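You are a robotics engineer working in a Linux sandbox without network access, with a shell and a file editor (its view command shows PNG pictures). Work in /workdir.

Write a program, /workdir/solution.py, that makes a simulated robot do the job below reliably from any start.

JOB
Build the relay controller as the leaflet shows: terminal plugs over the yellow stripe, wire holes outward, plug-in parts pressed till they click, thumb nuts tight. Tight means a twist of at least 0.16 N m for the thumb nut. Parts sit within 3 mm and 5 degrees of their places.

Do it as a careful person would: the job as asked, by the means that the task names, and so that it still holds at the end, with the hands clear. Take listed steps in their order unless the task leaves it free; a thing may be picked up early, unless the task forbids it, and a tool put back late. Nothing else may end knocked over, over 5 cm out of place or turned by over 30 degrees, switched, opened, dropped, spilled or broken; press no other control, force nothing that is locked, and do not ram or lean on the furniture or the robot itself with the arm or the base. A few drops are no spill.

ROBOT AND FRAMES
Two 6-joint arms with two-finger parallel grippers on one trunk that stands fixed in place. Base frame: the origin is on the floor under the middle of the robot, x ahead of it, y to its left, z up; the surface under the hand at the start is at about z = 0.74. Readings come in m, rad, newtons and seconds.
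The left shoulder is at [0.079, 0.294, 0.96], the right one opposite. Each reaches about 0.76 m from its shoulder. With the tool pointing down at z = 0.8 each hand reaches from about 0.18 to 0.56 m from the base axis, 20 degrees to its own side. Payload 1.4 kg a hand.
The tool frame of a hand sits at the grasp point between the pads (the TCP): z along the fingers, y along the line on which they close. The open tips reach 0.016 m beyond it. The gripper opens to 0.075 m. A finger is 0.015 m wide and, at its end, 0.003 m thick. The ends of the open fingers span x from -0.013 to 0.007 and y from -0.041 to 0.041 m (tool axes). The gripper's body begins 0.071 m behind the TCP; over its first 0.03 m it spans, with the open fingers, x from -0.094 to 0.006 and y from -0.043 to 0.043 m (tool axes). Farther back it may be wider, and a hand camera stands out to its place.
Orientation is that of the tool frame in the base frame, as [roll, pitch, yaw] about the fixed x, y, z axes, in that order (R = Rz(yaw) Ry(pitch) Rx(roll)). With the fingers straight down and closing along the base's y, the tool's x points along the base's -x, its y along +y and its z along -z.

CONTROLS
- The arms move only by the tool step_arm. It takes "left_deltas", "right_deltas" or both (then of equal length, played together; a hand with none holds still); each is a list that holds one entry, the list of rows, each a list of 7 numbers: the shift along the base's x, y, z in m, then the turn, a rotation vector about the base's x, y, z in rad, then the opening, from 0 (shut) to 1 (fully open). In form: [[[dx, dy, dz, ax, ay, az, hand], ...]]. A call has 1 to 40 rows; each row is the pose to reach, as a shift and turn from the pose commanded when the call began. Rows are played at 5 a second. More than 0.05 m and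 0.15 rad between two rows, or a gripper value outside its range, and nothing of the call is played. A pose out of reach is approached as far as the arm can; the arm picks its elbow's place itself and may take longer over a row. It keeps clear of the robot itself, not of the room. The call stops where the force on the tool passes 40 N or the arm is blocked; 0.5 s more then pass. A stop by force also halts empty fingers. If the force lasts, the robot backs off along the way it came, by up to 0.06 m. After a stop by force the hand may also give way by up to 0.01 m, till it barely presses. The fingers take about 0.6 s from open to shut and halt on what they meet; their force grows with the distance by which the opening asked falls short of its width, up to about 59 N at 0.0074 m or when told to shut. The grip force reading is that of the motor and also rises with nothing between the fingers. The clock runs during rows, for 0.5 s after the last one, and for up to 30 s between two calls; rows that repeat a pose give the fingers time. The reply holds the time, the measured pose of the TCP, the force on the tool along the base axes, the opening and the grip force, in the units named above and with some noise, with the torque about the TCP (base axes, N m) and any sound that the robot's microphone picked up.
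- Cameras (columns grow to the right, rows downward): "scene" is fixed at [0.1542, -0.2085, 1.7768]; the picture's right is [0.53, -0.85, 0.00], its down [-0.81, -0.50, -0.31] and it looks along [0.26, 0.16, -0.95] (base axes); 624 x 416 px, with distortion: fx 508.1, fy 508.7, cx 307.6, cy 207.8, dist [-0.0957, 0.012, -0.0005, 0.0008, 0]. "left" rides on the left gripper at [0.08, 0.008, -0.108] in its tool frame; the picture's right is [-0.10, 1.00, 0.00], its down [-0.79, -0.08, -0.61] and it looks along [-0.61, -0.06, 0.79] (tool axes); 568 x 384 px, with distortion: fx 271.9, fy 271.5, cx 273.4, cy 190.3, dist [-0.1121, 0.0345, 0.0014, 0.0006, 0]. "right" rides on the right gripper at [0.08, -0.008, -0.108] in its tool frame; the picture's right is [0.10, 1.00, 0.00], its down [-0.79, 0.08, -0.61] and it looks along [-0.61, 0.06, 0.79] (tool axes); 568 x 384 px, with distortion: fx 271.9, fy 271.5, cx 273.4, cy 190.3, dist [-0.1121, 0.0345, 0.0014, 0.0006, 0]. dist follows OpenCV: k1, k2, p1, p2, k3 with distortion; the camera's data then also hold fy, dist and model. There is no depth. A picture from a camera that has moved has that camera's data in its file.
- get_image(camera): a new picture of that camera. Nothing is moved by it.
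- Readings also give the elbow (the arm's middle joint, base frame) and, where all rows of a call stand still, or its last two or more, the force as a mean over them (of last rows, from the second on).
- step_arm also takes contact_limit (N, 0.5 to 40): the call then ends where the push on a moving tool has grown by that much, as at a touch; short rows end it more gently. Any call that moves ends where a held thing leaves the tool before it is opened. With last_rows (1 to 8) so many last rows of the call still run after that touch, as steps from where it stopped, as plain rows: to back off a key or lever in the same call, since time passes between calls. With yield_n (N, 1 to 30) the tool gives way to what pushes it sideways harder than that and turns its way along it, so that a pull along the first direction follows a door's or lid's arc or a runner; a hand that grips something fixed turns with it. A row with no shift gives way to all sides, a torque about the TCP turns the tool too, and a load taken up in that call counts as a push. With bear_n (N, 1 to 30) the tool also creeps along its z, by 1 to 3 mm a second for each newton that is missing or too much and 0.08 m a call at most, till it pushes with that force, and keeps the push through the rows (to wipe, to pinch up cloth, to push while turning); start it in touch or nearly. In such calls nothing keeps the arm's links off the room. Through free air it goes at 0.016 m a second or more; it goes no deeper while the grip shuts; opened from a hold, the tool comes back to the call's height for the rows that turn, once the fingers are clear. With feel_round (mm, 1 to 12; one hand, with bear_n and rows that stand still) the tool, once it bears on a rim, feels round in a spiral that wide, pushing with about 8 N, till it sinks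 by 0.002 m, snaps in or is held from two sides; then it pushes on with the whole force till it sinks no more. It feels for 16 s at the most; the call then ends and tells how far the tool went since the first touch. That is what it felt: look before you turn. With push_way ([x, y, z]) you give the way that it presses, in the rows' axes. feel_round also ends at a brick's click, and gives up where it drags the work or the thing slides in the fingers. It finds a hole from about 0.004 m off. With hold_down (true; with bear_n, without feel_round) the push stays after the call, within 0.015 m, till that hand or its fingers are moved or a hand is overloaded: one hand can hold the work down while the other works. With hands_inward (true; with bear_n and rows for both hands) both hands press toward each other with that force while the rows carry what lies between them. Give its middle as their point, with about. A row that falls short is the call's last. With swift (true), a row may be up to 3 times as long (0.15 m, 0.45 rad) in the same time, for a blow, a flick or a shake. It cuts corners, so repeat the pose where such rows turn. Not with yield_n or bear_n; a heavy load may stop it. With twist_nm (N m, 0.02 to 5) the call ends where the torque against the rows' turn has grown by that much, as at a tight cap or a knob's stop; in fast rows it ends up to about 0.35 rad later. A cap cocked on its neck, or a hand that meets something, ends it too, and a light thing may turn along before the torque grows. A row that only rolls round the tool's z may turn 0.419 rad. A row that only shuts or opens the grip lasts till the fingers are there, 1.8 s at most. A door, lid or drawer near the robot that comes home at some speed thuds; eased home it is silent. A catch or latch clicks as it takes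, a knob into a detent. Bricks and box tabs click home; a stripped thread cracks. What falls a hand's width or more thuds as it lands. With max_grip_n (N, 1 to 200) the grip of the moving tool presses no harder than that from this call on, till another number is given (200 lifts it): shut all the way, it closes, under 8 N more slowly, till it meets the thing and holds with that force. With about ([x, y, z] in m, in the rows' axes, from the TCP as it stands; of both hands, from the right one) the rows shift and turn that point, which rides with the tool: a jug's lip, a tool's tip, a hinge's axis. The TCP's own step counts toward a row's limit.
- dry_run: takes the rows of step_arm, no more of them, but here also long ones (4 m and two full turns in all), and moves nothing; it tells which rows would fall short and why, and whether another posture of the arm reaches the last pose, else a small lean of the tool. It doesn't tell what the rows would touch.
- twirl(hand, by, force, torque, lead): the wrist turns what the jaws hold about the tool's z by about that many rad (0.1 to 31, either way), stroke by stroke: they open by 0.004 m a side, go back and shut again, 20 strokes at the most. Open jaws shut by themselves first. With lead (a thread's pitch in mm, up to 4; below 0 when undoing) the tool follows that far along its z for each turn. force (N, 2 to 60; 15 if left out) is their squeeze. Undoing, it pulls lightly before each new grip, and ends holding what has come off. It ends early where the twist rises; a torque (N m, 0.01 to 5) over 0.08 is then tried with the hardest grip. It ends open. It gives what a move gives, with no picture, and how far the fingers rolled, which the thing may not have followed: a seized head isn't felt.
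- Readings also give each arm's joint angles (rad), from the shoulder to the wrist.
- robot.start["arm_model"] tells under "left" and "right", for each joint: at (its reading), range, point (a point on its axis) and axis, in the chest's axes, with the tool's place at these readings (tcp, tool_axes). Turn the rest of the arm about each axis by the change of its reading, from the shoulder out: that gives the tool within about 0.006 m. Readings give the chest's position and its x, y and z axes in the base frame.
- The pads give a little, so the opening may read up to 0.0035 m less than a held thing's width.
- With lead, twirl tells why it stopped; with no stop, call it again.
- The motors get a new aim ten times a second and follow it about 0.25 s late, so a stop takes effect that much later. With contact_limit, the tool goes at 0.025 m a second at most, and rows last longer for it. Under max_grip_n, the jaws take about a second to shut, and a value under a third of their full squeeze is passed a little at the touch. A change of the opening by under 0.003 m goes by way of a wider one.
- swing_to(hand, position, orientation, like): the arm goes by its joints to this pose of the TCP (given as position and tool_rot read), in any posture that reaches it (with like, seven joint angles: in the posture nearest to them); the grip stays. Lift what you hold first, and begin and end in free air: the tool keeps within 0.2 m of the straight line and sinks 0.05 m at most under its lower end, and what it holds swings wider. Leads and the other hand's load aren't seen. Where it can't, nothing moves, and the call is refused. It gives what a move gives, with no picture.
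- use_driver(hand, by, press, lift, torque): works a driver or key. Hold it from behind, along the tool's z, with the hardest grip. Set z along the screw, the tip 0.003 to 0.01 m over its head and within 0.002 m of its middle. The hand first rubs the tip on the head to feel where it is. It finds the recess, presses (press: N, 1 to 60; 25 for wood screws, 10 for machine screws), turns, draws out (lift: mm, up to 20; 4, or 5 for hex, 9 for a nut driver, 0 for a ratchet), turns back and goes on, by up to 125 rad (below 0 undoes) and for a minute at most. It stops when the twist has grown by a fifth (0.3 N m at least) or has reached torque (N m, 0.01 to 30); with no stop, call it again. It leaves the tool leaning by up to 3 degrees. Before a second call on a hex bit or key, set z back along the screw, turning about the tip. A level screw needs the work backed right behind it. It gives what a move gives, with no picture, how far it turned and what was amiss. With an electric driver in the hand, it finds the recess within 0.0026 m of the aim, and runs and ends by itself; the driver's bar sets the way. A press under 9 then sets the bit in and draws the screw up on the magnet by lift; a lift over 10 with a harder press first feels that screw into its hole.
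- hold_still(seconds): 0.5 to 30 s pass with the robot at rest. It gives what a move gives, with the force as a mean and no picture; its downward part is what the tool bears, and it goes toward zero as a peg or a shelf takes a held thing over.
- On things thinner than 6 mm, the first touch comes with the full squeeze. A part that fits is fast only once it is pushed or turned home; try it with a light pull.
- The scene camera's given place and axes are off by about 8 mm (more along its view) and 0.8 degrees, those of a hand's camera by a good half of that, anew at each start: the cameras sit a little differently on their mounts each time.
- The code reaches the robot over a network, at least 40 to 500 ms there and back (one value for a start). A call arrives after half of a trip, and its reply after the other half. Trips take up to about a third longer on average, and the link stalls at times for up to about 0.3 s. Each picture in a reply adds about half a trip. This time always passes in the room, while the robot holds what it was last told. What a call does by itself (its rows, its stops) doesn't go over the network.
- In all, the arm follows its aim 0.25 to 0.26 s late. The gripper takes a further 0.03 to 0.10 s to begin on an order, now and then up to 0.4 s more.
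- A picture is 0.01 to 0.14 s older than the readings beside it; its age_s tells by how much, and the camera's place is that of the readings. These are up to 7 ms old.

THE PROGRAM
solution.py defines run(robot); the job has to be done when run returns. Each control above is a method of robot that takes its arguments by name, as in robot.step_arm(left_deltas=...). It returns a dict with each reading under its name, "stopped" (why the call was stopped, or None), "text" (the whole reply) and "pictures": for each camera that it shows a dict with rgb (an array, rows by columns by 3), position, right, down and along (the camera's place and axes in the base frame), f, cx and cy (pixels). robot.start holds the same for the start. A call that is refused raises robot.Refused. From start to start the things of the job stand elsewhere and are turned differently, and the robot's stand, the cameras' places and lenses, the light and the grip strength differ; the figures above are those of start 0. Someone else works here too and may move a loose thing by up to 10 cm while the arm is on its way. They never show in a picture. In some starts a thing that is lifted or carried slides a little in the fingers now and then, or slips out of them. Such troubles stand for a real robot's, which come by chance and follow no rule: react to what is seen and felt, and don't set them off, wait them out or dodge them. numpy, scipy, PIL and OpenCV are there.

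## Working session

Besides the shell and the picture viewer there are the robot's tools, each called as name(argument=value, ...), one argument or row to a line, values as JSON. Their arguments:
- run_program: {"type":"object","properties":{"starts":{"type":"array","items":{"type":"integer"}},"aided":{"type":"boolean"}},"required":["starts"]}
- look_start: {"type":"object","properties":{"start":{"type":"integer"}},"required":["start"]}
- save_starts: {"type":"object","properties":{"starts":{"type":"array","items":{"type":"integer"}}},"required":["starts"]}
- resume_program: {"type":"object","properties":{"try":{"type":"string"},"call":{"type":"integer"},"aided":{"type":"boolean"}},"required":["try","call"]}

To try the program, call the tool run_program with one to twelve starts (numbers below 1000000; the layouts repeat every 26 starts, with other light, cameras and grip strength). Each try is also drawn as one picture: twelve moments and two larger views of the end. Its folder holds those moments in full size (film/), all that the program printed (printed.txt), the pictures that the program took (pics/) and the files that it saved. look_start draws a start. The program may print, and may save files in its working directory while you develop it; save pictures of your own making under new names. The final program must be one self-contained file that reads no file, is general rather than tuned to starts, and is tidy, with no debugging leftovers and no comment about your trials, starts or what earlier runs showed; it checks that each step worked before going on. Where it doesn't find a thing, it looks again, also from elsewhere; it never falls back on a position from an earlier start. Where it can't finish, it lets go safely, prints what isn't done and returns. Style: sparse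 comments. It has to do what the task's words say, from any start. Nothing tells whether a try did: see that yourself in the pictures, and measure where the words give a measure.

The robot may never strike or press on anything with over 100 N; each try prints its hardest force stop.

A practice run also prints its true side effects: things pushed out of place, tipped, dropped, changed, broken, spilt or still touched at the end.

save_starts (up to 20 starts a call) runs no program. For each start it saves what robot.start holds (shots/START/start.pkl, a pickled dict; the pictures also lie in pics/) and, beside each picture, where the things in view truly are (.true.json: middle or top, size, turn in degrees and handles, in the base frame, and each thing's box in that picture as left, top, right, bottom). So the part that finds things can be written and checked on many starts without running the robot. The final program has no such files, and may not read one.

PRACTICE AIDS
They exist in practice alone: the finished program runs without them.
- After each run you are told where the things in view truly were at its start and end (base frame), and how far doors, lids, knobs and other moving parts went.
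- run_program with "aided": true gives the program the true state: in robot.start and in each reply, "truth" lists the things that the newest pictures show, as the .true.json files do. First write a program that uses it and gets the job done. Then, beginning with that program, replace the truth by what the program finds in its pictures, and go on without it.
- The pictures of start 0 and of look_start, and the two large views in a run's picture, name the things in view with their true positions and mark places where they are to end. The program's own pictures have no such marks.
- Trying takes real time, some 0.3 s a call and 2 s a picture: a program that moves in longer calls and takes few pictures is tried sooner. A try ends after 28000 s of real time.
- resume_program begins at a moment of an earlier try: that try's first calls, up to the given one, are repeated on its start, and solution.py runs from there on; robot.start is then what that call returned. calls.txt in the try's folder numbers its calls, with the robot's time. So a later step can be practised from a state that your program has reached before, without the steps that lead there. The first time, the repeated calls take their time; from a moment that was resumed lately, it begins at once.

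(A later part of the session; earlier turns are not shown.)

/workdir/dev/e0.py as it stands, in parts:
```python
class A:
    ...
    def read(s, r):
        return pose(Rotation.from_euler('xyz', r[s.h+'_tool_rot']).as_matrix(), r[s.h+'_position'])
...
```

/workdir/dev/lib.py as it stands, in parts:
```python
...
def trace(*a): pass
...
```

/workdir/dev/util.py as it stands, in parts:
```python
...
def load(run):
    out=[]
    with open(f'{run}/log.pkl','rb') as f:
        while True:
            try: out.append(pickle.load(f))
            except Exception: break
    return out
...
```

```bash
cd /workdir && cat src/60_plan.py; cat dev/lib.py; cat sm.py; cat t30.py; cat ed.py
```

```text
# ---------------------------------------------------------------- planning grips

TILTS = (np.arange(72) - 36) * 5 * DEG
CLOSINGS = np.array([turn(2, np.pi / 2), np.eye(4), turn(0, np.pi / 2)])
TO_PINCH = pose(p=PINCH)
REGRIP_COST = 4.0
RELEASE_GAP = 0.003
# Inexact grips for awkward parts, with what they cost: shifted, twisted or leaning.
FUDGES = [(TO_PINCH @ shift(x * MM, 0, 0) @ turn(2, twist * DEG) @ turn(0, lean * DEG) @ inv(TO_PINCH),
           abs(x) / 3 + (twist / 10) ** 2 + (lean / 10) ** 2)
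          for x in (0, -3, 3) for twist in (0, -12, 12, -24, 24) for lean in (0, -10, 10, -20, 20) if not (x and lean)]


def holds_of(kind):
    """Every way to pinch a part: the tool's pose in the part's frame, and the axis along which it closes."""
    holds, axes = [], []
    for axis, flip in itertools.product(np.flatnonzero(kind.spans)[int(kind.round):], HALF_TURNS[:2]):
        holds.append(pose(p=kind.shape.centre if axis == 2 else kind.pinch) @ CLOSINGS[axis] @ flip @ turn(1, TILTS))
        axes += [axis] * len(TILTS)
    return np.concatenate(holds) @ inv(TO_PINCH), np.array(axes)


def downward(tools):
    return (abs(tools[..., 2, 1]) < 0.45) & (tools[..., 2, 2] < -0.55)


def effort(arm, tools):
    """What it costs the arm to come down to these poses."""
    cost = np.full(tools.shape[:-2], np.inf)
    down = downward(tools)
    cost[down] = arm.strain(tools[down]) + 2.5 * np.arccos(-tools[down][:, 2, 2].clip(-1, 1)) ** 2
    return cost


def crowding(terrain, tools, width, floor=0.001):
    """A cost for tool poses that come near other things; infinite where they touch."""
    probes = gripper_probes(width)
    fingers, body = probes[:-len(BODY_PROBES)], BODY_PROBES
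    cost = np.where(terrain.clearance(tools, fingers, 0.002) > floor, 0, np.inf)
    cost += 0.7 * (terrain.clearance(tools, fingers, 0.006) < floor)
    return cost + np.interp(terrain.clearance(tools, body, 0.008), (0.004, 0.02), (1, 0), np.inf)


def cheapest(costs, extra):
    """The index and size of the least sum of a cost and an extra one that is slow to work out."""
    order = np.argsort(costs)[:np.isfinite(costs).sum()]
    best, least = None, np.inf
    for start in range(0, len(order), 150):
        some = order[start:start + 150]
        if costs[some[0]] >= least:
            break
        sums = costs[some] + extra(some)
        if sums.min() < least:
            best, least = some[sums.argmin()], sums.min()
    return best, least


class Grip:
    """A way to take a part, and once it is taken, the tool's pose in the part's frame."""

    def __init__(self, arm, part, hold, axis, gap, cost):
        self.arm, self.part, self.hold, self.axis, self.gap, self.cost = arm, part, hold, axis, gap, cost
        self.span, self.tries = part.kind.spans[axis], 0

    @property
    def holding(self):
        return abs(self.arm.width - self.span) < 0.005 and "left the tool" not in str(self.arm.stopped)

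    @property
    def T(self):
        return self.arm.tool @ inv(self.hold)


class Plan:
    """The cheapest ways to get a kind of part to its goals, if need be by setting it down and taking it anew."""

    def __init__(self, bench, kind, goals):
        self.bench, self.kind = bench, kind
        self.spins = turn(2, np.arange(kind.spins) * 2 * np.pi / kind.spins)
        self.goals = (np.array(goals)[:, None] @ self.spins).reshape(-1, 4, 4)
        if kind.reversible:
            self.goals = np.concatenate([self.goals, about_centre(kind, self.goals, HALF_TURNS[2])])
        self.holds, self.axes = holds_of(kind)
        terrain = bench.terrain()
        finish = np.array([[self.fitting(arm, hold, kind.spans[axis], terrain)[1] for hold, axis in zip(self.holds, self.axes)]
                           for arm in bench.arms])
        self.rests, taking, leaving = self.staging()
        self.held = finish
        for _ in range(4):
            self.resting = (taking + self.held[:, None]).min((0, 2)) + REGRIP_COST
            self.held = np.minimum(finish, (leaving + self.resting[:, None]).min(1, initial=np.inf))

    def fitting(self, arm, hold, span, terrain):
        """The best goal for a part that is held in this way, and its cost."""
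        if not downward(hold) and not (self.kind.reversible and downward(HALF_TURNS[2] @ hold)):
            return None, np.inf
        if self.kind is NUT and hold[2, 2] > -np.cos(23 * DEG):
            return None, np.inf
        tools = self.goals @ hold
        k, cost = cheapest(effort(arm, tools) + effort(arm, raised(tools, STUD_TOP - self.goals[0, 2, 3])),
                           lambda some: crowding(terrain, tools[some], span + 2 * RELEASE_GAP))
        return (None, cost) if k is None else (self.goals[k], cost)

    def spots(self):
        """Free places for setting a part down, spread over the mat."""
        if self.kind.large:
            return np.array([[-0.015, y, 0.008] for y in (0.245, -0.245)])
        grid = np.mgrid[-0.07:0.18:0.008, -0.36:0.36:0.008, :1].reshape(3, -1).T
        terrain = self.bench.terrain()
        grid = grid[(abs(terrain.height(grid, 0.026)) < 0.001) & (terrain.height(grid, 0.04) < 0.009)]
        wishes = [(0.11, y, 0) for y in (-0.12, 0, 0.12)] + [(-0.02, y, 0) for y in (-0.245, -0.15, 0.15, 0.245)]
        return grid[np.unique([norm(grid - wish).argmin() for wish in wishes])]

    def staging(self):
        """Poses in which a part can be set down, and what it costs each arm to take or leave it there with each hold."""
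        kind, shape = self.kind, self.kind.shape
        stances = STANCES[[0] if kind.large else [0, 1, 2, 3] if kind.round else range(6)]
        turns = (YAWS[:, None] @ stances @ pose(p=-shape.centre)).reshape(-1, 4, 4)
        turns[:, 2, 3] -= (shape.corners @ turns[:, 2, :3].T + turns[:, 2, 3]).min(0)
        across, along = (np.einsum("rij,hj->irh", turns[:, :3, :3], self.holds[:, :3, k]) for k in (1, 2))
        yaw = np.rint(np.arctan2(-across[0], across[1]) / (15 * DEG)).astype(int) % 24
        tilt = np.rint(np.arctan2(along[0] * across[1] - along[1] * across[0], -along[2]) / (5 * DEG) + 36).astype(int) % 72
        askew = np.where(abs(across[2]) < 0.1, 0, np.inf) + np.where(kind.round & (abs(turns[:, 2:3, 2]) < 0.5), 6, 0)
        terrain = self.bench.terrain(*self.bench.loose(kind)[:kind.large])
        rests, taking, leaving = [], [], []
        for spot in self.spots():
            tools = tool_pose(spot + 0.013 * EZ, np.arange(24)[:, None] * 15 * DEG, TILTS) @ inv(TO_PINCH)
            ease = np.array([effort(arm, tools) for arm in self.bench.arms])
            usable = np.isfinite(ease).any(0)
            ease[:, usable] += crowding(terrain, tools[usable], 0.036)
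            tipped = np.min([np.roll(ease, k, -1) + 0.5 * k * k for k in self.tips()], 0)
            poses = pose(p=spot) @ turns
            free = terrain.clearance(poses, kind.paint.points, 0.006) > -0.001
            rests.append(poses[free])
            taking.append((ease[:, yaw, tilt] + askew)[:, free])
            leaving.append((tipped[:, yaw, tilt] + askew)[:, free])
        return np.concatenate(rests), np.concatenate(taking, 1), np.concatenate(leaving, 1)

    def tips(self):
        """By how many steps of tilt a part may lean when it is let go, and still settle."""
        most = 0 if self.kind.large else 1 if self.kind is LONG_SPACER else 3
        return np.arange(-most, most + 1)

    def leaving(self, grip):
        """The best pose in which to let go of a held part for now, the pose that it settles in, and the cost."""
        terrain, tips = self.bench.terrain(), self.tips()
        tools = (self.rests[:, None] @ grip.hold @ TO_PINCH @ turn(1, tips * 5 * DEG) @ inv(TO_PINCH)).reshape(-1, 4, 4)
        costs = (self.resting[:, None] + 0.5 * tips ** 2).ravel() + effort(grip.arm, tools)
        width = grip.span + 2 * RELEASE_GAP

        def grounded(some):
            low = np.minimum(terrain.clearance(tools[some] @ inv(grip.hold), self.kind.paint.points, 0),
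                             terrain.clearance(tools[some], gripper_probes(width)[:-len(BODY_PROBES)], 0.002) - 0.0015)
            out = tools[some].copy()
            out[..., 2, 3] -= low
            return out

        def extra(some):
            drop = terrain.clearance(grounded(some) @ inv(grip.hold), self.kind.paint.points, 0)
            return crowding(terrain, grounded(some), width) + (drop / 0.003) ** 2

        k, cost = cheapest(costs, extra)
        return (None, None, cost) if k is None else (grounded(k) @ inv(grip.hold), self.rests[k // len(tips)], cost)

    def taking(self, part):
        """The best grip on a part as it lies."""
        grips = [self.best_grip(part, arm, held, FUDGES[:1]) for arm, held in zip(self.bench.arms, self.held)]
        if min(grip.cost for grip in grips) > 3 * REGRIP_COST:
            grips += [self.best_grip(part, arm, held, FUDGES[1:]) for arm, held in zip(self.bench.arms, self.held)]
        return min(grips, key=lambda grip: grip.cost)

    def best_grip(self, part, arm, held, fudges):
        kind, terrain = self.kind, self.bench.terrain(part)
        tools = (part.T @ (self.spins if kind.round else np.eye(4)[None]))[:, None] @ self.holds
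        usable = downward(tools) & np.isfinite(held)
        index = np.tile(np.nonzero(usable)[1], len(fudges))
        costs = np.repeat([cost for _, cost in fudges], usable.sum()) + held[index]
        tools = np.concatenate([tools[usable] @ fudge for fudge, _ in fudges])
        costs += effort(arm, tools) + 5 * tools[:, 2, 1] ** 2
        top = apply(part.T, kind.paint.points)[:, 2].max()
        rolling = kind.round and abs(part.T[2, 2]) < 0.7
        best = Grip(arm, part, None, 1, 0, np.inf)
        for axis, (gap, narrow) in itertools.product(np.unique(self.axes), ((0.011, 0), (0.007, 0.3), (0.003, 1.3))):
            width = kind.spans[axis] + 2 * gap
            fingers = np.vstack([gripper_probes(w)[:-len(BODY_PROBES)] for w in (width, kind.spans[axis])])
            highest = part.centre[2] - 0.001 if rolling and axis < 2 else top - 0.0035

            def clear(some):
                out = tools[some].copy()
                out[..., 2, 3] += np.maximum(0.002 - terrain.clearance(out, fingers, 0.002), 0)
                return out

            def extra(some):
                out = clear(some)
                depth = highest - (out[:, 2, :3] @ fingers.T + out[:, 2, 3:]).min(1)
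                return crowding(terrain, out, width) + np.interp(depth, (0, 0.003), (2, 0), np.inf)

            k, cost = cheapest(np.where((self.axes[index] == axis) & (costs + narrow < best.cost), costs + narrow, np.inf), extra)
            if cost < best.cost:
                best = Grip(arm, part, inv(part.T) @ clear(k), axis, gap, cost)
        return best
import glob
for _f in sorted(glob.glob('/workdir/src/*.py')): exec(compile(open(_f).read(),_f,'exec'))
_s=open('/workdir/dev/fix.py').read().split('\n',1)[1]; exec(_s)
def replay(run):
    L=load(run); st=L[0][2]
    sc=Shot(dict(st['pictures']['scene'],rgb=cv2.imread(f'{run}/pics/000_scene.png')[:,:,::-1].copy())); sc.balance()
    site,score=match_mat(sc,shift(.38,0,.748),0.25,np.arange(-10,11,2)*DEG)
    cams={h:HandCamera(Calibration(h,site),inv(rd(st,h))@Shot(dict(st['pictures'][h],rgb=sc.raw)).T) for h in HANDS}
    for h in HANDS: cams[h].find_mount([dict(st['pictures'][h],rgb=cv2.imread(f'{run}/pics/000_{h}.png')[:,:,::-1].copy())])
    for h in HANDS: cams[h].locate(dict(st['pictures'][h],rgb=cv2.imread(f'{run}/pics/000_{h}.png')[:,:,::-1].copy()),jq(st,h),.075,[(FIXTURE,np.eye(4))],[])
    S=[]; thing=None
    for n,kw,r in L:
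        if n=='note':
            if kw=='thing': thing=r
        elif 'left_position' in r: last=r
        elif n=='get_image' and kw['camera']!='scene':
            h=kw['camera']; q=(jq(last,h)+inverse(h,rd(last,h)))/2; pred=cams[h].calibration.tool(q)
            s=cams[h].locate(dict(r['pictures'][h],rgb=rgb(run,r)),q,last[h+'_grip_width'],[(FIXTURE,np.eye(4))],[]); s.thing=thing; s.hand=h; s.file=r['file']; thing=None; s.innov=offset_of(s.tool,pred); S.append(s)
    return site,cams,S
TRUE_SITE={0: (0.347, -0.005), 1: (0.397, -0.005), 2: (0.347, 0.045), 3: (0.397, -0.005), 4: (0.397, -0.005), 5: (0.397, -0.055), 6: (0.347, 0.045), 7: (0.347, -0.155), 8: (0.397, -0.005), 9: (0.347, -0.055), 10: (0.397, -0.055), 11: (0.347, 0.045), 12: (0.397, -0.105), 13: (0.347, -0.055), 14: (0.347, 0.045), 15: (0.347, -0.155), 16: (0.447, -0.055), 17: (0.347, -0.105), 18: (0.397, -0.055), 19: (0.397, -0.005), 20: (0.397, -0.055), 21: (0.397, -0.155), 22: (0.397, -0.005), 23: (0.347, -0.105), 24: (0.347, -0.105), 25: (0.397, -0.005)}
def truth_pose(st,t):
    c=np.array(t['centre'])-[*TRUE_SITE[st],.748]
    return pose(p=c)@turn(2,(t['yaw']+90)*DEG)@shift(0,0,-t['size'][2]/2)
def rect(s,T,xs,ys,z,sc=5,grid=10):
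    X,Y=np.meshgrid(np.arange(xs,-xs,-1/sc),np.arange(ys,-ys,-1/sc),indexing='ij')
    im=np.clip(s.colours(s.project(apply(T,np.stack([X,Y,0*X+z],-1)*MM)))*255,0,255).astype(np.uint8)[:,:,::-1].copy()
    if grid:
        for x in range(-(xs//grid)*grid,xs+1,grid):
            for y in range(-(ys//grid)*grid,ys+1,grid): cv2.circle(im,(int((ys-y)*sc),int((xs-x)*sc)),2 if x%50==0 and y%50==0 else 1,(0,0,255) if x and y else (0,255,255),-1)
    return im
KINDS={k.name:k for k in (BOARD,COVER,*SMALL_KINDS)}
def trace(*a): pass
def mmdeg(o): return np.r_[o[:3]*1e3,o[3:]/DEG]
np.set_printoptions(precision=2,suppress=True,linewidth=200)
def fmt(a): return '<%.1f %.1f %.1f | %.1f %.1f %.1f>' % (*a[:3, 3] * 1e3, *Rotation.from_matrix(a[:3, :3]).as_euler('xyz', degrees=True))
class Run:
    def __init__(s,name):
        s.dir=sorted(glob.glob(f'/workdir/runs/{name}'))[-1]; s.L=load(s.dir); s.N={int(r['file'].split('_')[0]):r for n,kw,r in s.L if n=='note' and kw=='shot'}
    def shot(s,k):
        r=s.N[k]; T=r['T']
        x=Shot(dict(rgb=cv2.imread(f"{s.dir}/pics/{r['file']}")[:,:,::-1].copy(),f=r['focal'][0],fy=r['focal'][1],cx=r['centre'][0],cy=r['centre'][1],dist=r['dist'],right=T[:3,0],down=T[:3,1],along=T[:3,2],position=T[:3,3]))
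        x.gain=r['gain']; x.tool=r['tool']; x.share=r['share']; x.blocked=gripper_mask(x,r['mount'],r['width']); x.r=r
        x.things=[(KINDS[n].shape,T) for n,T,f in r['parts']]; return x
def zoom(s,p,items=(),r=40,sc=4):
    return crop(draw(s,items,sc),s.project(np.array(p))+.5,r,sc)
def moves(d):
    """yields hand, kw, aim joints per row, q before, q after, reply, whether the aim is exactly known"""
    L=[x for x in load(d) if x[0]!='note']; aim={h:rd(L[0][2],h) for h in HANDS}; ok={h:True for h in HANDS}; last=L[0][2]; Q=lambda r,h:(jq(r,h)+inverse(h,rd(r,h)))/2
    for i,(n,kw,r) in enumerate(L):
        if n=='swing_to': aim[kw['hand']]=pose(Rotation.from_euler('xyz',kw['orientation']).as_matrix(),kw['position']); ok[kw['hand']]=True
        if n=='twirl': aim[kw['hand']]=rd(r,kw['hand']); ok[kw['hand']]=False
        if n=='step_arm':
            for h in HANDS:
                if h+'_deltas' in kw:
                    P=np.array([moved_by(aim[h],np.array(x[:6])) for x in kw[h+'_deltas'][0]]); aim[h]=P[-1]
                    if r.get('stopped') or 'bear_n' in kw or 'out of reach' in r['text'] or "robot's body" in r['text']: aim[h]=rd(r,h); ok[h]=False
                    yield i,h,kw,inverse(h,P),Q(last,h),Q(r,h),r,ok[h]
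        if 'left_position' in r: last=r
import re
def extra(r): return ' / '.join(x for x in r['text'].split('\n') if not re.match(r'(time|left_|right_|chest|stops so|left joints|right joints)',x))
import sys,glob,re,collections
for d in sorted(glob.glob(f'/workdir/runs/{sys.argv[1]}_*'),key=lambda d:int(d.split('start')[1])):
    L=open(d+'/trace.txt').read().splitlines(); W=[l.split() for l in L]
    c=collections.Counter(re.sub(r'[\d.]+','N',' '.join(w[3:]))[:75] for w in W if len(w)>3 and w[3] in('MISHAP','SKIPPED','CUT'))
    c=collections.Counter({re.sub(r'CUT None.*','CUT short',k).replace('MISHAP the ','').replace('stopped in row N ',''):v for k,v in c.items()})
    n=lambda t:sum(len(w)>3 and w[3]==t for w in W)
    print(d.split('/')[-1],'t=%s'%[w[1] for w in W if len(w)>3 and w[0].isdigit()][-1],'stock',[w[4] for w in W if len(w)>4 and w[3]=='stock'],'picks',n('===='),'dives',n('dive'),'sought',n('sought'),'|',' '.join(open(d+'/printed.txt').read().split())[-150:])
    if c: print('     ',dict(c))
exec(open('t10.py').read().split('for d in sorted')[0])
import warnings; warnings.filterwarnings('ignore')
def mock(name):
    R=Run(name); st=int(name.split('start')[1])%26; r=[r for k,r in sorted(R.N.items()) if len(r['parts'])>10][0]
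    b=Bench.__new__(Bench); b.parts=[Part(KINDS[n],T) for n,T,f in r['parts']]; b.terrains={}; b.fixture=(FIXTURE,np.eye(4)); b.floor=Terrain([b.fixture]); b.fixed=Terrain([(LEAFLET,r['leaflet'])],b.floor); b.arms=[]
    for h in HANDS:
        a=Arm.__new__(Arm); a.hand=h; a.calibration=Calibration(h,shift(*TRUE_SITE[st],.748)); a.setbacks=[]; b.arms.append(a)
    return b
if __name__=='__main__':
  for d in sum([sorted(glob.glob(f'runs/{a}')) for a in sys.argv[1:]],[]):
    b=mock(d[5:]); out=d[-7:]+' %d: '%len(b.parts); first={}
    for kind in ORDER:
        plan=Plan(b,kind,goals(kind))
        for p in b.loose(kind): first[p]=plan.taking(p).cost
    for kind in ORDER:
        Gs=goals(kind)
        for it in range(12):
            if not b.loose(kind): break
            plan=Plan(b,kind,Gs); g=min((plan.taking(p) for p in b.loose(kind)),key=lambda g:g.cost); p=g.part; f=first.pop(p,None)
            if not np.isfinite(g.cost): out+=f'\n   NOGRIP {kind.name} {fmt(p.T)} first {f:.1f}\n'; b.parts.remove(p); continue
            b.parts.remove(p); goal,c=plan.fitting(g.arm,g.hold,g.span,b.terrain())
            if f is not None and (g.cost>7 or g.cost>f+1.5): out+='%s(%d,%d) %.0f/%.0f  '%(kind.name[0].upper(),*p.centre[:2]*1e3,f,g.cost)
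            T,rest,c2=plan.leaving(g) if c>REGRIP_COST else (0,0,np.inf)
            if goal is not None and c<=c2: p.T=goal; p.fitted=True; Gs=[G for G in Gs if norm(G[:2,3]-goal[:2,3])>.01]
            elif T is None: out+='NOLEAVE '; continue
            else: p.T=tidied(kind,rest)
            b.parts.append(p)
    print(out)
def sub(path,*pairs):
    s=open(path).read()
    for a,b in zip(pairs[::2],pairs[1::2]):
        assert s.count(a)==1,(path,s.count(a),a)
        s=s.replace(a,b)
    open(path,'w').write(s)
```

```bash
cd /workdir && for s in 1 13 7; do echo "--- $s"; grep -n -A400 "==== thumb nut" runs/015_start$s/trace.txt | grep -v -E " (screw|back|track|miss|down|inspect) " | head -42 | cut -c1-170; done
```

```text
--- 1
302: 534  681.0 581 ==== thumb nut left 0.418 0.011 <-115.8 184.9 -8.0 | 0.0 -0.0 -173.2> <-115.0 185.0 10.5 | -180.0 -5.0 -173.2>
307- 543  693.3 590 gripped 22.500 23.600
308- 544  693.3 592 sense 0.558 0.291 True [-0.3 -0.2 -0.0 0.0 0.1 0.0] <-115.8 185.5 -8.3 | -0.3 -0.3 -172.9>
309- 544  693.3 592 goal <-52.5 80.0 59.6 | 0.0 0.0 -135.0> 0.129 <-22.0 248.0 0.0 | 0.0 0.0 -120.0> 4.147
310- 547  697.4 595 sense 0.568 0.640 False [-0.0 0.0 -0.2 0.0 -0.3 0.0] <-52.9 80.1 85.9 | 0.0 0.5 -95.0>
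311- 549  700.1 597 sense 0.575 0.628 False [-0.0 0.0 -0.1 -0.0 -0.2 -0.0] <-56.9 80.4 73.8 | -0.2 0.5 -95.0>
312- 549  700.1 597 over [-4.4 0.4 6.8 0.5 0.1 0.0]
313- 550  702.5 597 dive 0 [0.0 0.0] [0.0 0.0] [1.3 -0.6 -2.8]
315- 553  710.8 601 sense 0.459 0.733 False [0.0 0.1 -0.6 -0.0 -0.2 -0.0] <-51.7 79.8 67.0 | 0.6 0.2 20.9>
316- 553  710.8 601 started <-50.7 80.8 64.7 | -0.1 -0.4 21.0> <-51.7 79.8 67.0 | 0.6 0.2 20.9> 
353: 618  846.4 669 ==== thumb nut right 0.842 0.011 <198.0 -243.5 0.0 | 0.0 -0.0 -174.1> <195.7 -243.7 18.3 | -180.0 15.0 -174.1>
358- 624  853.6 674 gripped 21.600 23.600
359- 625  853.6 677 sense 0.560 0.513 True [-0.6 0.0 0.1 -0.0 -0.1 0.0] <198.4 -244.0 -0.4 | -0.1 0.0 -174.3>
360- 625  853.6 677 goal <-52.5 -80.0 59.6 | 0.0 0.0 -90.0> 0.406 <-22.0 -248.0 0.0 | 0.0 0.0 -105.0> 4.297
361- 628  859.4 680 sense 0.561 0.535 False [-0.0 -0.0 -0.1 -0.0 0.1 0.0] <-51.5 -81.9 84.1 | -0.2 0.1 -35.5>
362- 630  862.1 682 sense 0.545 0.603 False [0.0 0.0 0.0 0.0 0.3 -0.0] <-51.3 -79.5 75.0 | 0.2 -0.3 -35.0>
363- 630  862.1 682 over [1.2 0.5 8.0 -0.0 -0.3 -0.0]
364- 631  864.5 682 dive 0 [0.0 0.0] [0.0 0.0] [-0.3 0.5 -2.6]
366- 634  872.1 686 sense 0.606 0.863 False [0.0 0.0 -0.1 -0.0 0.3 0.0] <-52.2 -79.4 65.9 | 0.8 0.1 105.3>
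367- 634  872.1 686 started <-53.9 -81.6 64.0 | 0.6 0.1 105.1> <-52.2 -79.4 65.9 | 0.8 0.1 105.3> 
404: 696 1000.4 751 ==== thumb nut right 8.025 0.011 <219.1 -26.1 -8.0 | 0.0 -0.0 -164.8> <215.5 -29.8 18.3 | 180.0 35.0 -134.8>
411- 705 1011.7 756 gripped 21.300 23.600
412- 706 1011.7 761 sense 0.768 0.744 True [-3.7 0.3 2.6 -0.0 -0.4 0.0] <220.8 -24.4 -9.0 | -0.1 0.3 -164.9>
413- 706 1011.7 761 goal None inf <-22.0 -248.0 0.0 | 0.0 0.0 -135.0> 5.150
414- 709 1015.3 764 sense 0.659 0.783 False [-0.1 0.0 0.0 -0.0 -0.8 0.0] <-22.8 -248.6 20.6 | -0.6 0.2 -135.0>
415- 710 1017.4 764 set [-1.8 0.0 -1.5 0.1 0.2 -0.2]
417: 718 1026.9 773 ==== thumb nut right 0.166 0.011 <-23.1 -251.8 0.0 | 0.0 -0.0 115.5> <-23.1 -251.8 18.5 | 180.0 -0.0 115.5>
422- 724 1032.6 778 gripped 21.600 23.600
423- 725 1032.6 780 sense 0.711 0.984 True [1.4 0.1 0.0 0.0 1.5 -0.0] <-24.3 -251.3 -0.2 | 0.2 -1.5 115.4>
424- 725 1032.6 780 goal <52.5 -80.0 59.6 | 0.0 0.0 -60.0> 0.151 <-22.0 -248.0 0.0 | -0.0 -0.0 120.0> 4.187
425- 728 1039.8 783 sense 0.720 0.534 False [0.0 -0.1 0.0 0.0 0.2 -0.0] <54.4 -79.1 87.9 | 0.2 -0.1 -35.3>
426- 730 1042.8 785 sense 0.716 0.509 False [0.1 0.0 0.0 0.0 0.5 -0.0] <50.6 -79.6 74.9 | -0.2 -0.3 -34.9>
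427- 730 1042.8 785 over [-1.9 0.4 7.9 -0.3 -0.1 0.1]
428- 731 1045.2 785 dive 0 [0.0 0.0] [0.0 0.0] [-0.3 0.8 -0.8]
430- 734 1053.2 790 sense 0.495 0.874 False [-0.0 -0.1 -0.4 0.0 -0.2 0.0] <52.1 -80.3 65.2 | 0.7 0.9 90.4>
431- 734 1053.2 790 started <50.3 -81.6 63.7 | 0.5 0.3 90.4> <52.1 -80.3 65.2 | 0.7 0.9 90.4> 
468: 798 1185.0 856 ==== thumb nut left 25.040 0.011 <213.5 289.0 3.8 | -0.0 -90.0 -169.6> <219.8 290.2 12.3 | -180.0 20.0 -169.6>
474- 805 1193.7 861 gripped 21.600 23.600
475- 806 1193.7 864 sense 0.513 0.069 True [0.0 0.1 0.0 0.0 -0.2 0.0] <212.2 289.4 3.9 | 28.3 -89.8 163.4>
476- 806 1193.7 864 goal None inf <-25.5 241.9 11.8 | -120.0 -90.0 0.0> 18.461
477- 809 1197.1 867 sense 0.793 0.271 False [-0.0 -0.0 -0.1 0.0 -0.3 0.0] <-27.1 242.5 33.6 | -102.6 -89.6 -17.6>
478- 810 1199.2 867 set [-1.6 0.1 -1.3 -0.0 0.2 0.1]
--- 13
265: 469  683.5 517 ==== thumb nut right 0.132 0.011 <37.0 -152.0 0.0 | 0.0 -0.0 84.6> <37.0 -152.0 18.5 | 180.0 -0.0 129.6>
270- 475  692.0 523 gripped 21.900 23.600
271- 476  692.0 525 sense 0.743 0.821 True [-1.4 0.0 -0.0 -0.0 -0.5 0.0] <35.9 -153.8 -0.1 | -0.0 0.5 84.7>
272- 476  692.0 525 goal <52.5 -80.0 59.6 | 0.0 0.0 75.0> 0.104 <-22.0 -248.0 0.0 | 0.0 0.0 75.0> 4.209
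273- 479  699.6 528 sense 0.748 0.513 False [-0.0 0.1 -0.1 0.0 -0.3 0.0] <54.4 -80.2 85.5 | -0.2 0.1 -85.3>
274- 481  702.8 530 sense 0.736 0.490 False [-0.0 0.0 -0.0 -0.0 -0.2 -0.0] <54.5 -78.8 76.0 | -0.0 0.1 -84.9>
275- 481  702.8 530 over [2.0 1.2 9.0 0.1 0.1 0.1]
276- 482  705.6 530 dive 0 [0.0 0.0] [0.0 0.0] [-1.6 -0.2 -3.4]
278- 485  714.1 534 sense 0.555 0.733 False [-0.0 -0.1 -0.6 0.0 -0.2 0.0] <52.3 -80.6 64.3 | -0.2 0.4 40.3>
279- 485  714.1 534 started <52.7 -80.0 63.2 | -0.1 -0.1 40.1> <52.3 -80.6 64.3 | -0.2 0.4 40.3> 
316: 547  855.4 600 ==== thumb nut right 0.205 0.011 <128.9 -5.8 0.0 | 0.0 -0.0 -118.1> <128.9 -5.8 18.5 | 180.0 -0.0 -58.1>
321- 553  863.1 605 gripped 23.200 23.600
322- 554  863.1 607 sense 0.587 0.573 True [-0.8 0.2 -0.0 0.0 -0.4 0.0] <128.5 -4.7 -0.1 | -0.4 -0.0 -118.0>
323- 554  863.1 607 goal <-52.5 -80.0 59.6 | 0.0 0.0 150.0> 0.115 <-22.0 -248.0 0.0 | 0.0 0.0 60.0> 4.216
324- 557  867.4 610 sense 0.576 0.649 False [0.0 -0.1 0.1 0.0 0.2 -0.0] <-52.0 -80.4 78.3 | -0.4 -0.7 -90.2>
325- 559  870.6 612 sense 0.567 0.625 False [-0.0 0.0 -0.1 0.0 -0.1 0.0] <-51.6 -78.9 73.7 | -0.1 -0.0 -89.5>
326- 559  870.6 612 over [0.9 1.1 6.7 -0.0 0.1 0.5]
327- 560  873.1 612 dive 0 [0.0 0.0] [0.0 0.0] [-1.7 0.3 -2.9]
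329- 563  881.9 616 sense 0.570 0.793 False [-0.0 -0.0 -0.2 -0.0 -0.1 -0.0] <-51.7 -80.6 66.1 | -0.5 0.7 30.4>
330- 563  881.9 616 started <-52.9 -81.9 63.5 | -0.3 0.2 30.7> <-51.7 -80.6 66.1 | -0.5 0.7 30.4> 
367: 624 1022.1 680 ==== thumb nut right 0.363 0.011 <107.2 -396.0 -6.3 | -0.0 -17.1 90.1> <107.2 -400.7 15.2 | 180.0 -12.1 90.1>
374- 632 1032.2 685 gripped 22.100 23.600
375- 633 1032.2 689 sense 0.611 0.872 True [-0.3 0.0 -0.1 0.0 0.0 -0.0] <106.8 -396.4 -6.0 | 0.1 -17.1 90.9>
376- 633 1032.2 689 goal <-52.5 80.0 59.6 | 0.0 0.0 -150.0> 0.173 <-22.0 -248.0 0.0 | -0.0 -0.0 -120.0> 4.249
377- 636 1041.2 693 sense 0.537 0.703 False [0.0 -0.0 0.1 0.0 0.3 -0.0] <-51.7 83.4 85.6 | 0.5 -0.4 -14.9>
378- 638 1044.4 695 sense 0.514 0.717 False [0.0 0.0 0.0 0.0 0.3 -0.0] <-52.7 82.0 73.3 | -0.2 -0.3 -14.4>
379- 638 1044.4 695 over [-0.2 2.0 6.3 -0.2 -0.2 0.6]
380- 639 1047.2 695 dive 0 [0.0 0.0] [0.0 0.0] [-0.4 -0.4 -2.5]
382- 642 1055.5 699 sense 0.645 0.677 False [0.0 -0.1 -0.7 -0.0 1.1 0.0] <-52.4 79.9 67.6 | 0.5 -0.5 115.4>
383- 642 1055.5 699 started <-53.2 79.2 64.2 | 0.3 0.3 115.4> <-52.4 79.9 67.6 | 0.5 -0.5 115.4> 
419: 702 1194.3 761 ==== thumb nut left 0.768 0.011 <188.8 100.7 0.0 | 0.0 -0.0 -145.1> <189.0 101.5 18.5 | 180.0 -5.0 -100.1>
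425- 714 1211.0 771 gripped 22.400 23.600
426- 715 1211.0 774 sense 0.796 0.942 True [-1.8 0.1 -0.2 -0.0 -0.0 -0.0] <188.5 101.1 -0.2 | -0.1 -0.1 -145.3>
427- 715 1211.0 774 goal <52.5 80.0 59.6 | 0.0 0.0 -165.0> 0.190 <-22.0 248.0 0.0 | 0.0 -0.0 90.0> 4.274
428- 718 1215.4 777 sense 0.661 0.760 False [0.0 0.1 -0.1 -0.0 -0.1 -0.0] <50.8 78.6 81.8 | -0.5 -0.0 -144.9>
429- 720 1218.6 779 sense 0.630 0.359 False [0.5 0.2 -5.1 -0.0 0.6 -0.0] <50.9 78.5 78.7 | 0.5 -0.2 -145.1>
430- 720 1218.6 779 over [-1.6 -1.5 11.7 -0.5 -0.1 -0.1]
431- 721 1221.5 779 dive 0 [0.0 0.0] [0.0 0.0] [0.8 -2.7 3.9]
432- 723 1222.5 783 sense 0.626 0.408 False [0.3 0.0 -0.4 -0.0 1.9 0.0] <51.5 75.2 72.7 | 2.1 -1.7 -145.3>
433- 724 1225.9 783 over [1.1 -3.9 4.9 -0.9 -0.4 0.0]
434- 725 1228.1 783 dive 1 [0.0 0.0] [0.5 -1.8] [1.2 -2.6 3.8]
435- 727 1229.3 787 sense 0.613 0.494 False [0.2 -0.0 0.2 -0.0 2.1 0.0] <51.5 74.9 72.9 | 2.1 -1.9 -145.4>
--- 7
275: 485  588.3 530 ==== thumb nut right 1.017 0.011 <215.2 -108.4 -6.6 | 0.0 -14.6 -156.2> <218.9 -108.0 14.6 | -169.7 0.4 67.9>
282- 493  598.3 535 gripped 21.700 23.600
283- 494  598.3 539 sense 0.681 0.636 True [0.2 -0.0 0.0 -0.0 0.3 -0.0] <216.1 -107.7 -6.6 | -0.3 -14.5 -158.0>
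284- 494  598.3 539 goal <52.5 -80.0 59.6 | 0.0 0.0 -120.0> 0.226 <-22.0 -152.0 0.0 | 0.0 0.0 -90.0> 4.247
285- 497  606.4 542 sense 0.780 0.752 False [0.0 0.0 -0.3 -0.0 -0.1 -0.0] <52.2 -81.8 84.6 | 0.4 0.0 89.6>
286- 499  609.0 544 sense 0.781 0.693 False [-0.0 0.0 0.0 -0.0 -0.1 -0.0] <51.7 -81.0 75.4 | 0.0 -0.3 89.9>
287- 499  609.0 544 over [-0.8 -1.0 8.4 0.3 0.0 -0.1]
288- 500  611.2 544 dive 0 [0.0 0.0] [0.0 0.0] [-0.1 1.1 -3.0]
290- 503  619.5 549 sense 0.504 0.868 False [0.0 0.1 -0.0 -0.0 0.0 -0.0] <52.3 -80.0 65.1 | 0.1 -0.8 -159.4>
291- 503  619.5 549 started <51.7 -79.9 63.4 | 0.0 -0.1 -159.5> <52.3 -80.0 65.1 | 0.1 -0.8 -159.4> 
327: 566  749.1 615 ==== thumb nut left 1.924 0.011 <249.7 234.7 -8.0 | 0.0 -0.0 157.0> <247.2 232.9 10.0 | -180.0 -20.0 37.0>
332- 572  756.1 620 gripped 21.300 23.600
333- 573  756.1 622 sense 0.641 0.707 True [1.1 -0.3 0.4 0.0 -0.4 0.0] <249.0 235.1 -8.4 | 0.4 -0.2 157.8>
334- 573  756.1 622 goal <-52.5 80.0 59.6 | 0.0 0.0 -15.0> 0.786 <-22.0 248.0 0.0 | 0.0 0.0 -15.0> 4.561
335- 576  759.6 625 sense 0.606 0.628 False [0.1 0.0 -0.4 0.0 -0.4 0.0] <-52.7 75.5 87.3 | 1.6 0.3 174.8>
336- 578  762.2 627 sense 0.587 0.622 False [-0.1 0.0 0.0 0.0 -0.6 0.0] <-54.0 79.3 71.1 | 0.6 -0.3 175.1>
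337- 578  762.2 627 over [-1.5 -0.7 4.1 -0.6 0.4 0.1]
338- 579  764.4 627 dive 0 [0.0 0.0] [0.0 0.0] [0.1 0.8 -1.9]
340- 582  768.0 632 sense 0.599 0.545 False [-0.0 0.0 -0.1 0.0 -0.3 0.0] <-52.2 79.8 66.5 | 0.1 -0.4 120.8>
341- 582  768.0 632 started <-51.2 81.5 64.8 | -0.2 0.2 120.7> <-52.2 79.8 66.5 | 0.1 -0.4 120.8> 
381: 655  916.9 708 ==== thumb nut right 3.004 0.007 <-119.8 -52.8 -8.0 | -0.0 -0.0 50.5> <-120.1 -53.5 11.5 | -180.0 5.0 -114.5>
382- 658  916.9 708 MISHAP the trunk is in the right arm's way
386: 670  932.4 723 ==== thumb nut right 3.104 0.007 <-119.6 -53.1 -8.0 | -0.0 -0.0 -10.1> <-119.6 -53.1 10.5 | 180.0 0.0 94.9>
387- 673  932.4 723 MISHAP the trunk is in the right arm's way
391: 685  949.2 739 ==== thumb nut left 3.681 0.007 <-119.6 -53.2 -8.0 | 0.0 -0.0 -54.8> <-119.8 -50.9 10.3 | 180.0 15.0 95.2>
392- 691  954.5 739 MISHAP the trunk is in the left arm's way
396: 707  979.5 761 ==== thumb nut left 20.665 0.011 <-124.7 -58.7 1.4 | -0.0 -80.0 -123.5> <-118.3 -47.3 20.0 | -170.1 23.5 94.1>
401- 716  993.6 769 gripped 0.000 23.600
402- 716  993.6 769 MISHAP the thumb nut isn't in the fingers
403- 732 1010.5 787 sought thumb nut [-0.1 -0.1 0.0] <207.9 172.3 3.8 | 0.0 -90.0 143.7> <-134.6 -57.6 -8.0 | 0.0 -0.0 -72.7>
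405: 738 1017.4 793 ==== thumb nut left 3.179 0.011 <-134.4 -57.5 -8.0 | -0.0 -0.0 -33.8> <-134.4 -57.5 16.0 | -180.0 0.0 -138.8>
412- 750 1034.2 801 gripped 21.300 23.600
413- 751 1034.2 806 sense 0.721 0.000 True [-0.0 -0.0 -0.0 0.0 -0.0 -0.0] <-135.7 -56.8 -8.4 | -0.0 -0.2 -33.9>
414- 751 1034.2 806 goal <52.5 80.0 59.6 | 0.0 0.0 -15.0> 0.649 <-22.0 152.0 0.0 | -0.0 -0.0 -105.0> 4.245
415- 754 1037.3 809 sense 0.685 0.744 False [0.0 0.1 -0.8 0.0 0.1 0.0] <49.0 80.4 82.5 | 0.5 0.5 -5.1>
416- 756 1039.9 811 sense 0.684 0.741 False [-0.0 -0.0 0.1 -0.0 -0.2 -0.0] <50.6 80.9 72.4 | 0.4 0.2 -5.0>
417- 756 1039.9 811 over [-1.9 0.9 5.4 0.4 0.1 -0.0]
418- 757 1041.9 811 dive 0 [0.0 0.0] [0.0 0.0] [1.1 -0.1 -2.4]
420- 760 1045.6 815 sense 0.674 0.633 False [0.0 -0.1 -0.1 0.0 0.3 -0.0] <52.5 80.1 64.9 | -0.5 0.8 -39.8>
421- 760 1045.6 815 started <52.4 79.8 63.9 | 0.0 -0.0 -39.9> <52.5 80.1 64.9 | -0.5 0.8 -39.8> 
461: 834 1194.3 892 ==== thumb nut right 23.086 0.011 <207.9 172.7 3.8 | -0.0 -90.0 143.7> <215.3 161.4 24.7 | 157.3 -33.1 124.6>
466- 840 1204.5 897 gripped 0.000 23.600
```

```bash
cd /workdir && python - <<'E'
import sys; sys.path.insert(0,'dev')
exec(open('dev/lib.py').read())
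L=[x for x in load('runs/015_start3') if x[0]!='note']
print(L[819][0]); print(L[819][2]['text'])
for i,(n,kw,r) in enumerate(L[815:826],815): print(i,n,{k:v for k,v in kw.items() if 'deltas' not in k}, r.get('stopped'), re.findall(r'stops so far: \d+',r.get('text','')))
E
```

```text
step_arm
time: 1353.7
left_position: [0.3446, 0.0716, 0.8377]
left_tool_rot: [3.124, -0.037, -1.714]
left_ft_force: [1.7, -0.1, 6.7]
left_moment: [0.11, 0.04, 0.06]
left_grip_width: 0.0234
left_finger_force: 43.1
left_joint angles: [0.546, 0.414, 0.0, 1.916, 0.813, 1.531, 1.974]
left_elbow: [0.1681, 0.2339, 1.202]
right_position: [0.2671, -0.4698, 0.9797]
right_tool_rot: [3.14, -0.007, 2.741]
right_ft_force: [2.6, -0.4, 0.8]
right_moment: [0.02, -0.07, -0.02]
right_grip_width: 0.0749
right_finger_force: 0.0
right_joint angles: [-0.646, 0.152, 0.0, 1.665, 1.332, 1.571, -0.246]
right_elbow: [0.1079, -0.3359, 1.2209]
left joints allow a turn about the tool's z of: [4.189, 0.0]
chest position: [-0.0001, 0.0001, 0.96]
chest axes: [[1.0, 0.0, 0.0001], [0.0, 1.0, 0.0], [-0.0001, 0.0, 1.0]]
stops so far: 6, the hardest at 40 N
815 step_arm {} None ['stops so far: 6']
816 get_image {'camera': 'left'} None []
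817 step_arm {} None ['stops so far: 6']
818 get_image {'camera': 'left'} None []
819 step_arm {} None ['stops so far: 6']
820 step_arm {'swift': True} None ['stops so far: 6']
821 step_arm {} None ['stops so far: 6']
822 get_image {'camera': 'left'} None []
823 step_arm {} None ['stops so far: 6']
824 get_image {'camera': 'left'} None []
825 step_arm {} None ['stops so far: 6']
```

```bash
cd /workdir && cat > t40.py <<'E'
import sys; sys.path.insert(0,'dev')
exec(open('dev/lib.py').read())
for d in sorted(glob.glob('runs/015_*')):
    L=[x for x in load(d) if x[0]!='note']; out=[]
    for l in open(d+'/trace.txt'):
        w=l.split()
        if len(w)>3 and w[3]=='started':
            i=int(w[0])
            ks=[k for k in range(i,i-12,-1) if L[k][0] in('step_arm','hold_still')][:2]
            h='left' if 'left_deltas' in L[ks[0]][1] else 'right'
            z=re.findall(r'<\S+ \S+ (\S+)',l)
            out.append('%.1f/%.1f'%((L[ks[0]][2][h+'_position'][2]-L[ks[1]][2][h+'_position'][2])*1e3,float(z[1])-float(z[0])))
    print(d[-8:],*out)
E
python t40.py; grep -h " lowered " runs/015_*/trace.txt | awk '{gsub(/[\[\]]/,""); printf "%s,%s,%s  ", $5,$6,$7}' | fold -w 220
```

```text
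5_start1 3.3/2.3 2.7/1.9 2.4/1.5 2.2/1.3
_start12
_start13 1.4/1.1 2.9/2.6 2.7/3.4 2.3/2.5 3.6/2.4
_start14 2.5/2.4 3.4/3.0 4.9/3.8 1.8/1.4
_start18 3.3/2.1 1.9/2.6 2.9/2.4 0.9/0.2
_start20 1.4/1.9 3.0/2.9 1.6/0.6 5.1/4.3
_start24 1.5/1.4 2.2/2.0 3.6/3.3 3.1/2.5
_start25 1.2/0.6 2.2/0.6 1.5/0.1 1.1/1.2
5_start3 2.9/2.9 12.1/8.4 11.2/11.8 11.9/12.2 11.7/12.2 11.9/12.1 11.1/11.4 11.5/12.1 11.4/11.6 11.8/11.9 11.9/12.0 12.0/11.6 12.0/11.9 12.5/12.4 11.7/11.9 11.2/11.4 11.5/11.7 12.4/12.3 12.2/12.1 11.6/11.9 11.5/11.7 11.0/11.4 11.7/11.3 11.8/12.0 11.7/11.3 11.8/11.9 11.6/11.9 11.7/11.8 11.9/12.4 11.8/11.8 11.4/11.9 10.8/10.9 10.0/10.5 10.1/10.6 10.7/11.4 10.4/10.7 11.0/10.5 11.3/10.7 10.0/10.5 11.1/10.5 8.9/8.9 10.5/11.3 10.1/11.1 11.1/10.5 9.6/10.3 10.7/10.6 11.7/12.1 10.7/10.4 11.1/11.0 11.3/10.7 11.6/11.5 10.7/10.8 10.8/11.3 10.6/11.3 11.2/10.6 11.4/11.5 10.8/10.8 11.4/11.5 11.1/11.0 10.9/11.8 10.3/10.2 10.6/11.0 11.2/11.2 11.7/12.3 10.7/10.8 11.1/11.4 10.8/11.9 10.4/11.1 10.9/11.0 10.6/10.3 11.5/10.9 10.7/12.1 10.8/10.4 11.5/11.5 11.6/11.8 11.4/10.8 10.3/10.3 11.2/10.6 10.6/11.0 10.4/10.8 11.6/13.8 11.1/11.3 10.6/11.0 11.4/11.3 10.8/11.9 11.0/11.2 10.9/11.5 10.8/11.4 11.1/10.7 12.0/12.8 11.0/11.1 10.6/10.8 11.8/11.9 11.7/12.6 11.8/12.1 11.4/12.2 11.2/10.7 11.1/12.1 11.4/12.1 11.8/12.2 11.4/12.3 10.9/11.3 11.4/11.3 11.5/11.5 11.7/11.9 11.0/12.1 13.0/13.1 11.6/11.5 11.1/11.5 11.3/13.0 11.3/11.3 10.6/11.0 11.0/11.2 10.8/11.0 11.4/11.5 11.3/11.1 10.1/10.3 11.3/11.3 11.2/10.6 10.2/10.5 12.0/11.5 10.3/10.6 10.4/10.1 11.0/11.8 11.9/11.6 10.8/10.4 10.3/11.3 11.5/12.3 10.9/11.1 11.1/11.4 10.3/11.3 11.4/11.7 10.6/10.8 10.5/10.8 10.9/11.3 10.9/11.0 12.2/12.1 10.6/10.6 10.0/10.3 10.4/10.9 11.6/11.7 10.9/11.1 11.7/11.1 10.5/10.7 11.3/10.7 11.8/12.1 11.1/11.9 11.7/12.3 12.3/12.6 11.6/11.0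 12.3/12.2 11.9/11.9 10.7/12.2 11.2/11.7 10.2/10.4 11.1/11.3 11.1/11.5 11.1/11.2 10.1/11.2 10.0/10.5 11.2/11.5 12.5/12.4 11.2/10.9 12.0/12.1 11.3/12.6 11.2/10.7 11.8/11.7 11.9/11.7 11.0/11.8 11.1/11.1 11.2/10.8 11.3/11.6 11.6/12.0 10.8/10.8 11.4/11.2 11.8/11.7 10.9/12.1 13.3/14.1 11.8/11.9 11.6/11.6 11.0/11.6 11.7/11.4 12.4/14.1 12.7/12.3 12.0/11.9 11.7/11.8 11.8/11.1 12.1/11.7 12.2/12.1 12.4/12.6 11.6/11.6 11.3/12.0 11.7/11.5 11.5/11.5 10.9/11.4 11.4/11.6 11.2/11.2 1.2/4.1 10.3/10.0 10.0/9.7 9.9/9.8 10.2/10.4 10.8/13.1 10.0/10.4 9.9/9.6 10.6/10.1 9.9/9.9 10.1/9.6 10.1/9.7 10.7/10.2 11.3/10.8 11.1/11.2 10.3/9.9 10.2/10.0 10.7/10.2
5_start4 3.3/2.8 4.4/3.1 2.3/0.7 2.8/1.9
5_start5 2.3/1.6 2.8/3.9 1.5/0.6 2.3/2.2
5_start7 2.5/1.7 3.1/1.7 1.6/1.0 5.3/5.8 4.4/-1.4 4.5/3.2 5.1/-3.8
-0.5,0.2,-0.7  1.2,0.8,-3.0  -0.5,-0.4,-0.3  1.4,0.8,-2.7  0.8,0.7,-1.1  -0.7,-0.5,-1.0  0.4,-1.3,-0.8  -0.7,-0.0,-0.2  -1.3,0.8,-0.7  -1.4,0.6,-0.4  0.3,-0.8,-1.1  -0.1,-0.3,-3.0  -0.2,-1.1,-0.2  -0.7,-0.5,-2.2  0.3,-0.
2,-2.5  -1.5,0.2,-0.8  -0.2,-1.3,-1.0  -0.2,0.3,-1.1  0.2,1.0,-1.8  -0.7,1.4,-0.5  -0.6,0.3,-1.2  -0.0,0.5,-1.2  -0.1,0.3,0.0  -0.5,0.4,-0.9  -0.5,-0.5,-2.0  -0.1,0.3,-0.3  -1.4,0.1,-0.2  -0.1,0.5,-1.0  -0.4,0.3,-1.0  0.
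8,-0.2,-1.9  0.7,-0.1,-1.8  -0.8,-0.8,-3.0  0.2,0.5,-0.4  -1.3,-0.8,-0.5  -0.2,0.5,-1.6  0.7,-1.0,-1.9  0.3,0.9,-0.5  -0.0,0.6,-1.2  0.7,-0.5,-1.7  1.4,-0.7,-2.6  -0.7,0.6,-0.8  -0.9,0.5,-0.4  0.1,0.1,0.6  0.6,-0.0,-0.7 
 0.5,-0.1,-0.9  -1.2,0.3,0.2  -0.9,0.9,-1.6  -0.2,-0.6,-0.8  0.3,-0.0,-0.1  -0.8,-0.7,0.1  -0.4,-0.7,-0.0  4.1,2.5,1.7  4.0,3.0,1.9  4.9,2.4,1.6  -0.6,0.5,-0.3  -0.1,-0.7,-2.2  -0.1,0.1,-1.2  -0.6,-0.4,-0.3  -0.1,-0.9,-2
.1  -1.3,-0.6,-0.8  -0.1,-0.0,-0.8  -0.1,-0.4,0.1  0.2,-0.9,0.2  -1.3,-5.1,40.8  1.2,-11.2,26.8  1.2,-10.2,24.6  -2.4,-2.9,40.7  -0.9,-5.9,41.1  2.7,-8.7,32.0  0.4,1.7,-4.5  -0.3,-0.1,0.7  -0.7,-0.4,-0.1  0.1,1.3,-0.7  0
.7,0.8,1.2  -0.7,-0.8,1.1  -0.3,-1.1,-0.9  -1.9,1.5,3.7  -2.4,2.3,4.1  -1.7,2.1,4.3  -0.4,0.2,-0.7  0.3,1.5,-0.7  -1.0,1.9,-0.6  -0.8,0.8,0.1  -0.4,0.6,-1.4  -0.8,-1.3,-2.3  2.9,-3.6,49.1  3.6,-4.2,48.9  0.5,-8.3,-3.4  1
.2,-1.8,42.1  1.8,-2.2,42.1  2.3,-2.2,42.3  -1.6,-0.7,-3.5  0.0,-0.1,-0.9  -1.3,0.9,-2.5  -2.0,-0.7,-1.6  -0.1,-0.0,-1.4  -0.1,-0.1,-1.0  -2.4,-1.2,9.5  -2.3,-1.8,2.6  -2.2,-1.3,1.8  -0.5,-0.4,-2.1  -1.0,0.2,0.5  0.6,0.7
,-1.8  -0.2,1.1,-1.5  1.1,-0.3,0.6  -1.5,-0.8,-0.3  -0.1,-0.7,-0.5  -0.7,1.0,-0.1  -0.1,0.3,-0.7  0.4,0.7,0.1  0.0,-0.7,0.1  -0.8,0.6,0.2  0.4,-0.2,-1.2  0.6,-1.3,-1.4  -0.2,0.9,-2.1  -1.6,-0.1,-0.4  -0.1,-1.1,-2.0  0.9,
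-0.4,-1.1  0.2,-0.3,1.4  1.0,-0.3,-0.8  -0.8,-1.7,-1.2  -1.1,-0.4,-0.2  -0.9,1.2,-1.3  -1.1,0.5,-1.5  -0.5,0.8,-1.1  0.5,0.3,-1.2  -0.8,0.2,-1.3  -0.4,-0.3,-0.6  -1.1,0.3,-1.7  1.7,1.6,-2.7  -0.6,0.2,-1.2  0.2,-0.2,0.0  
```

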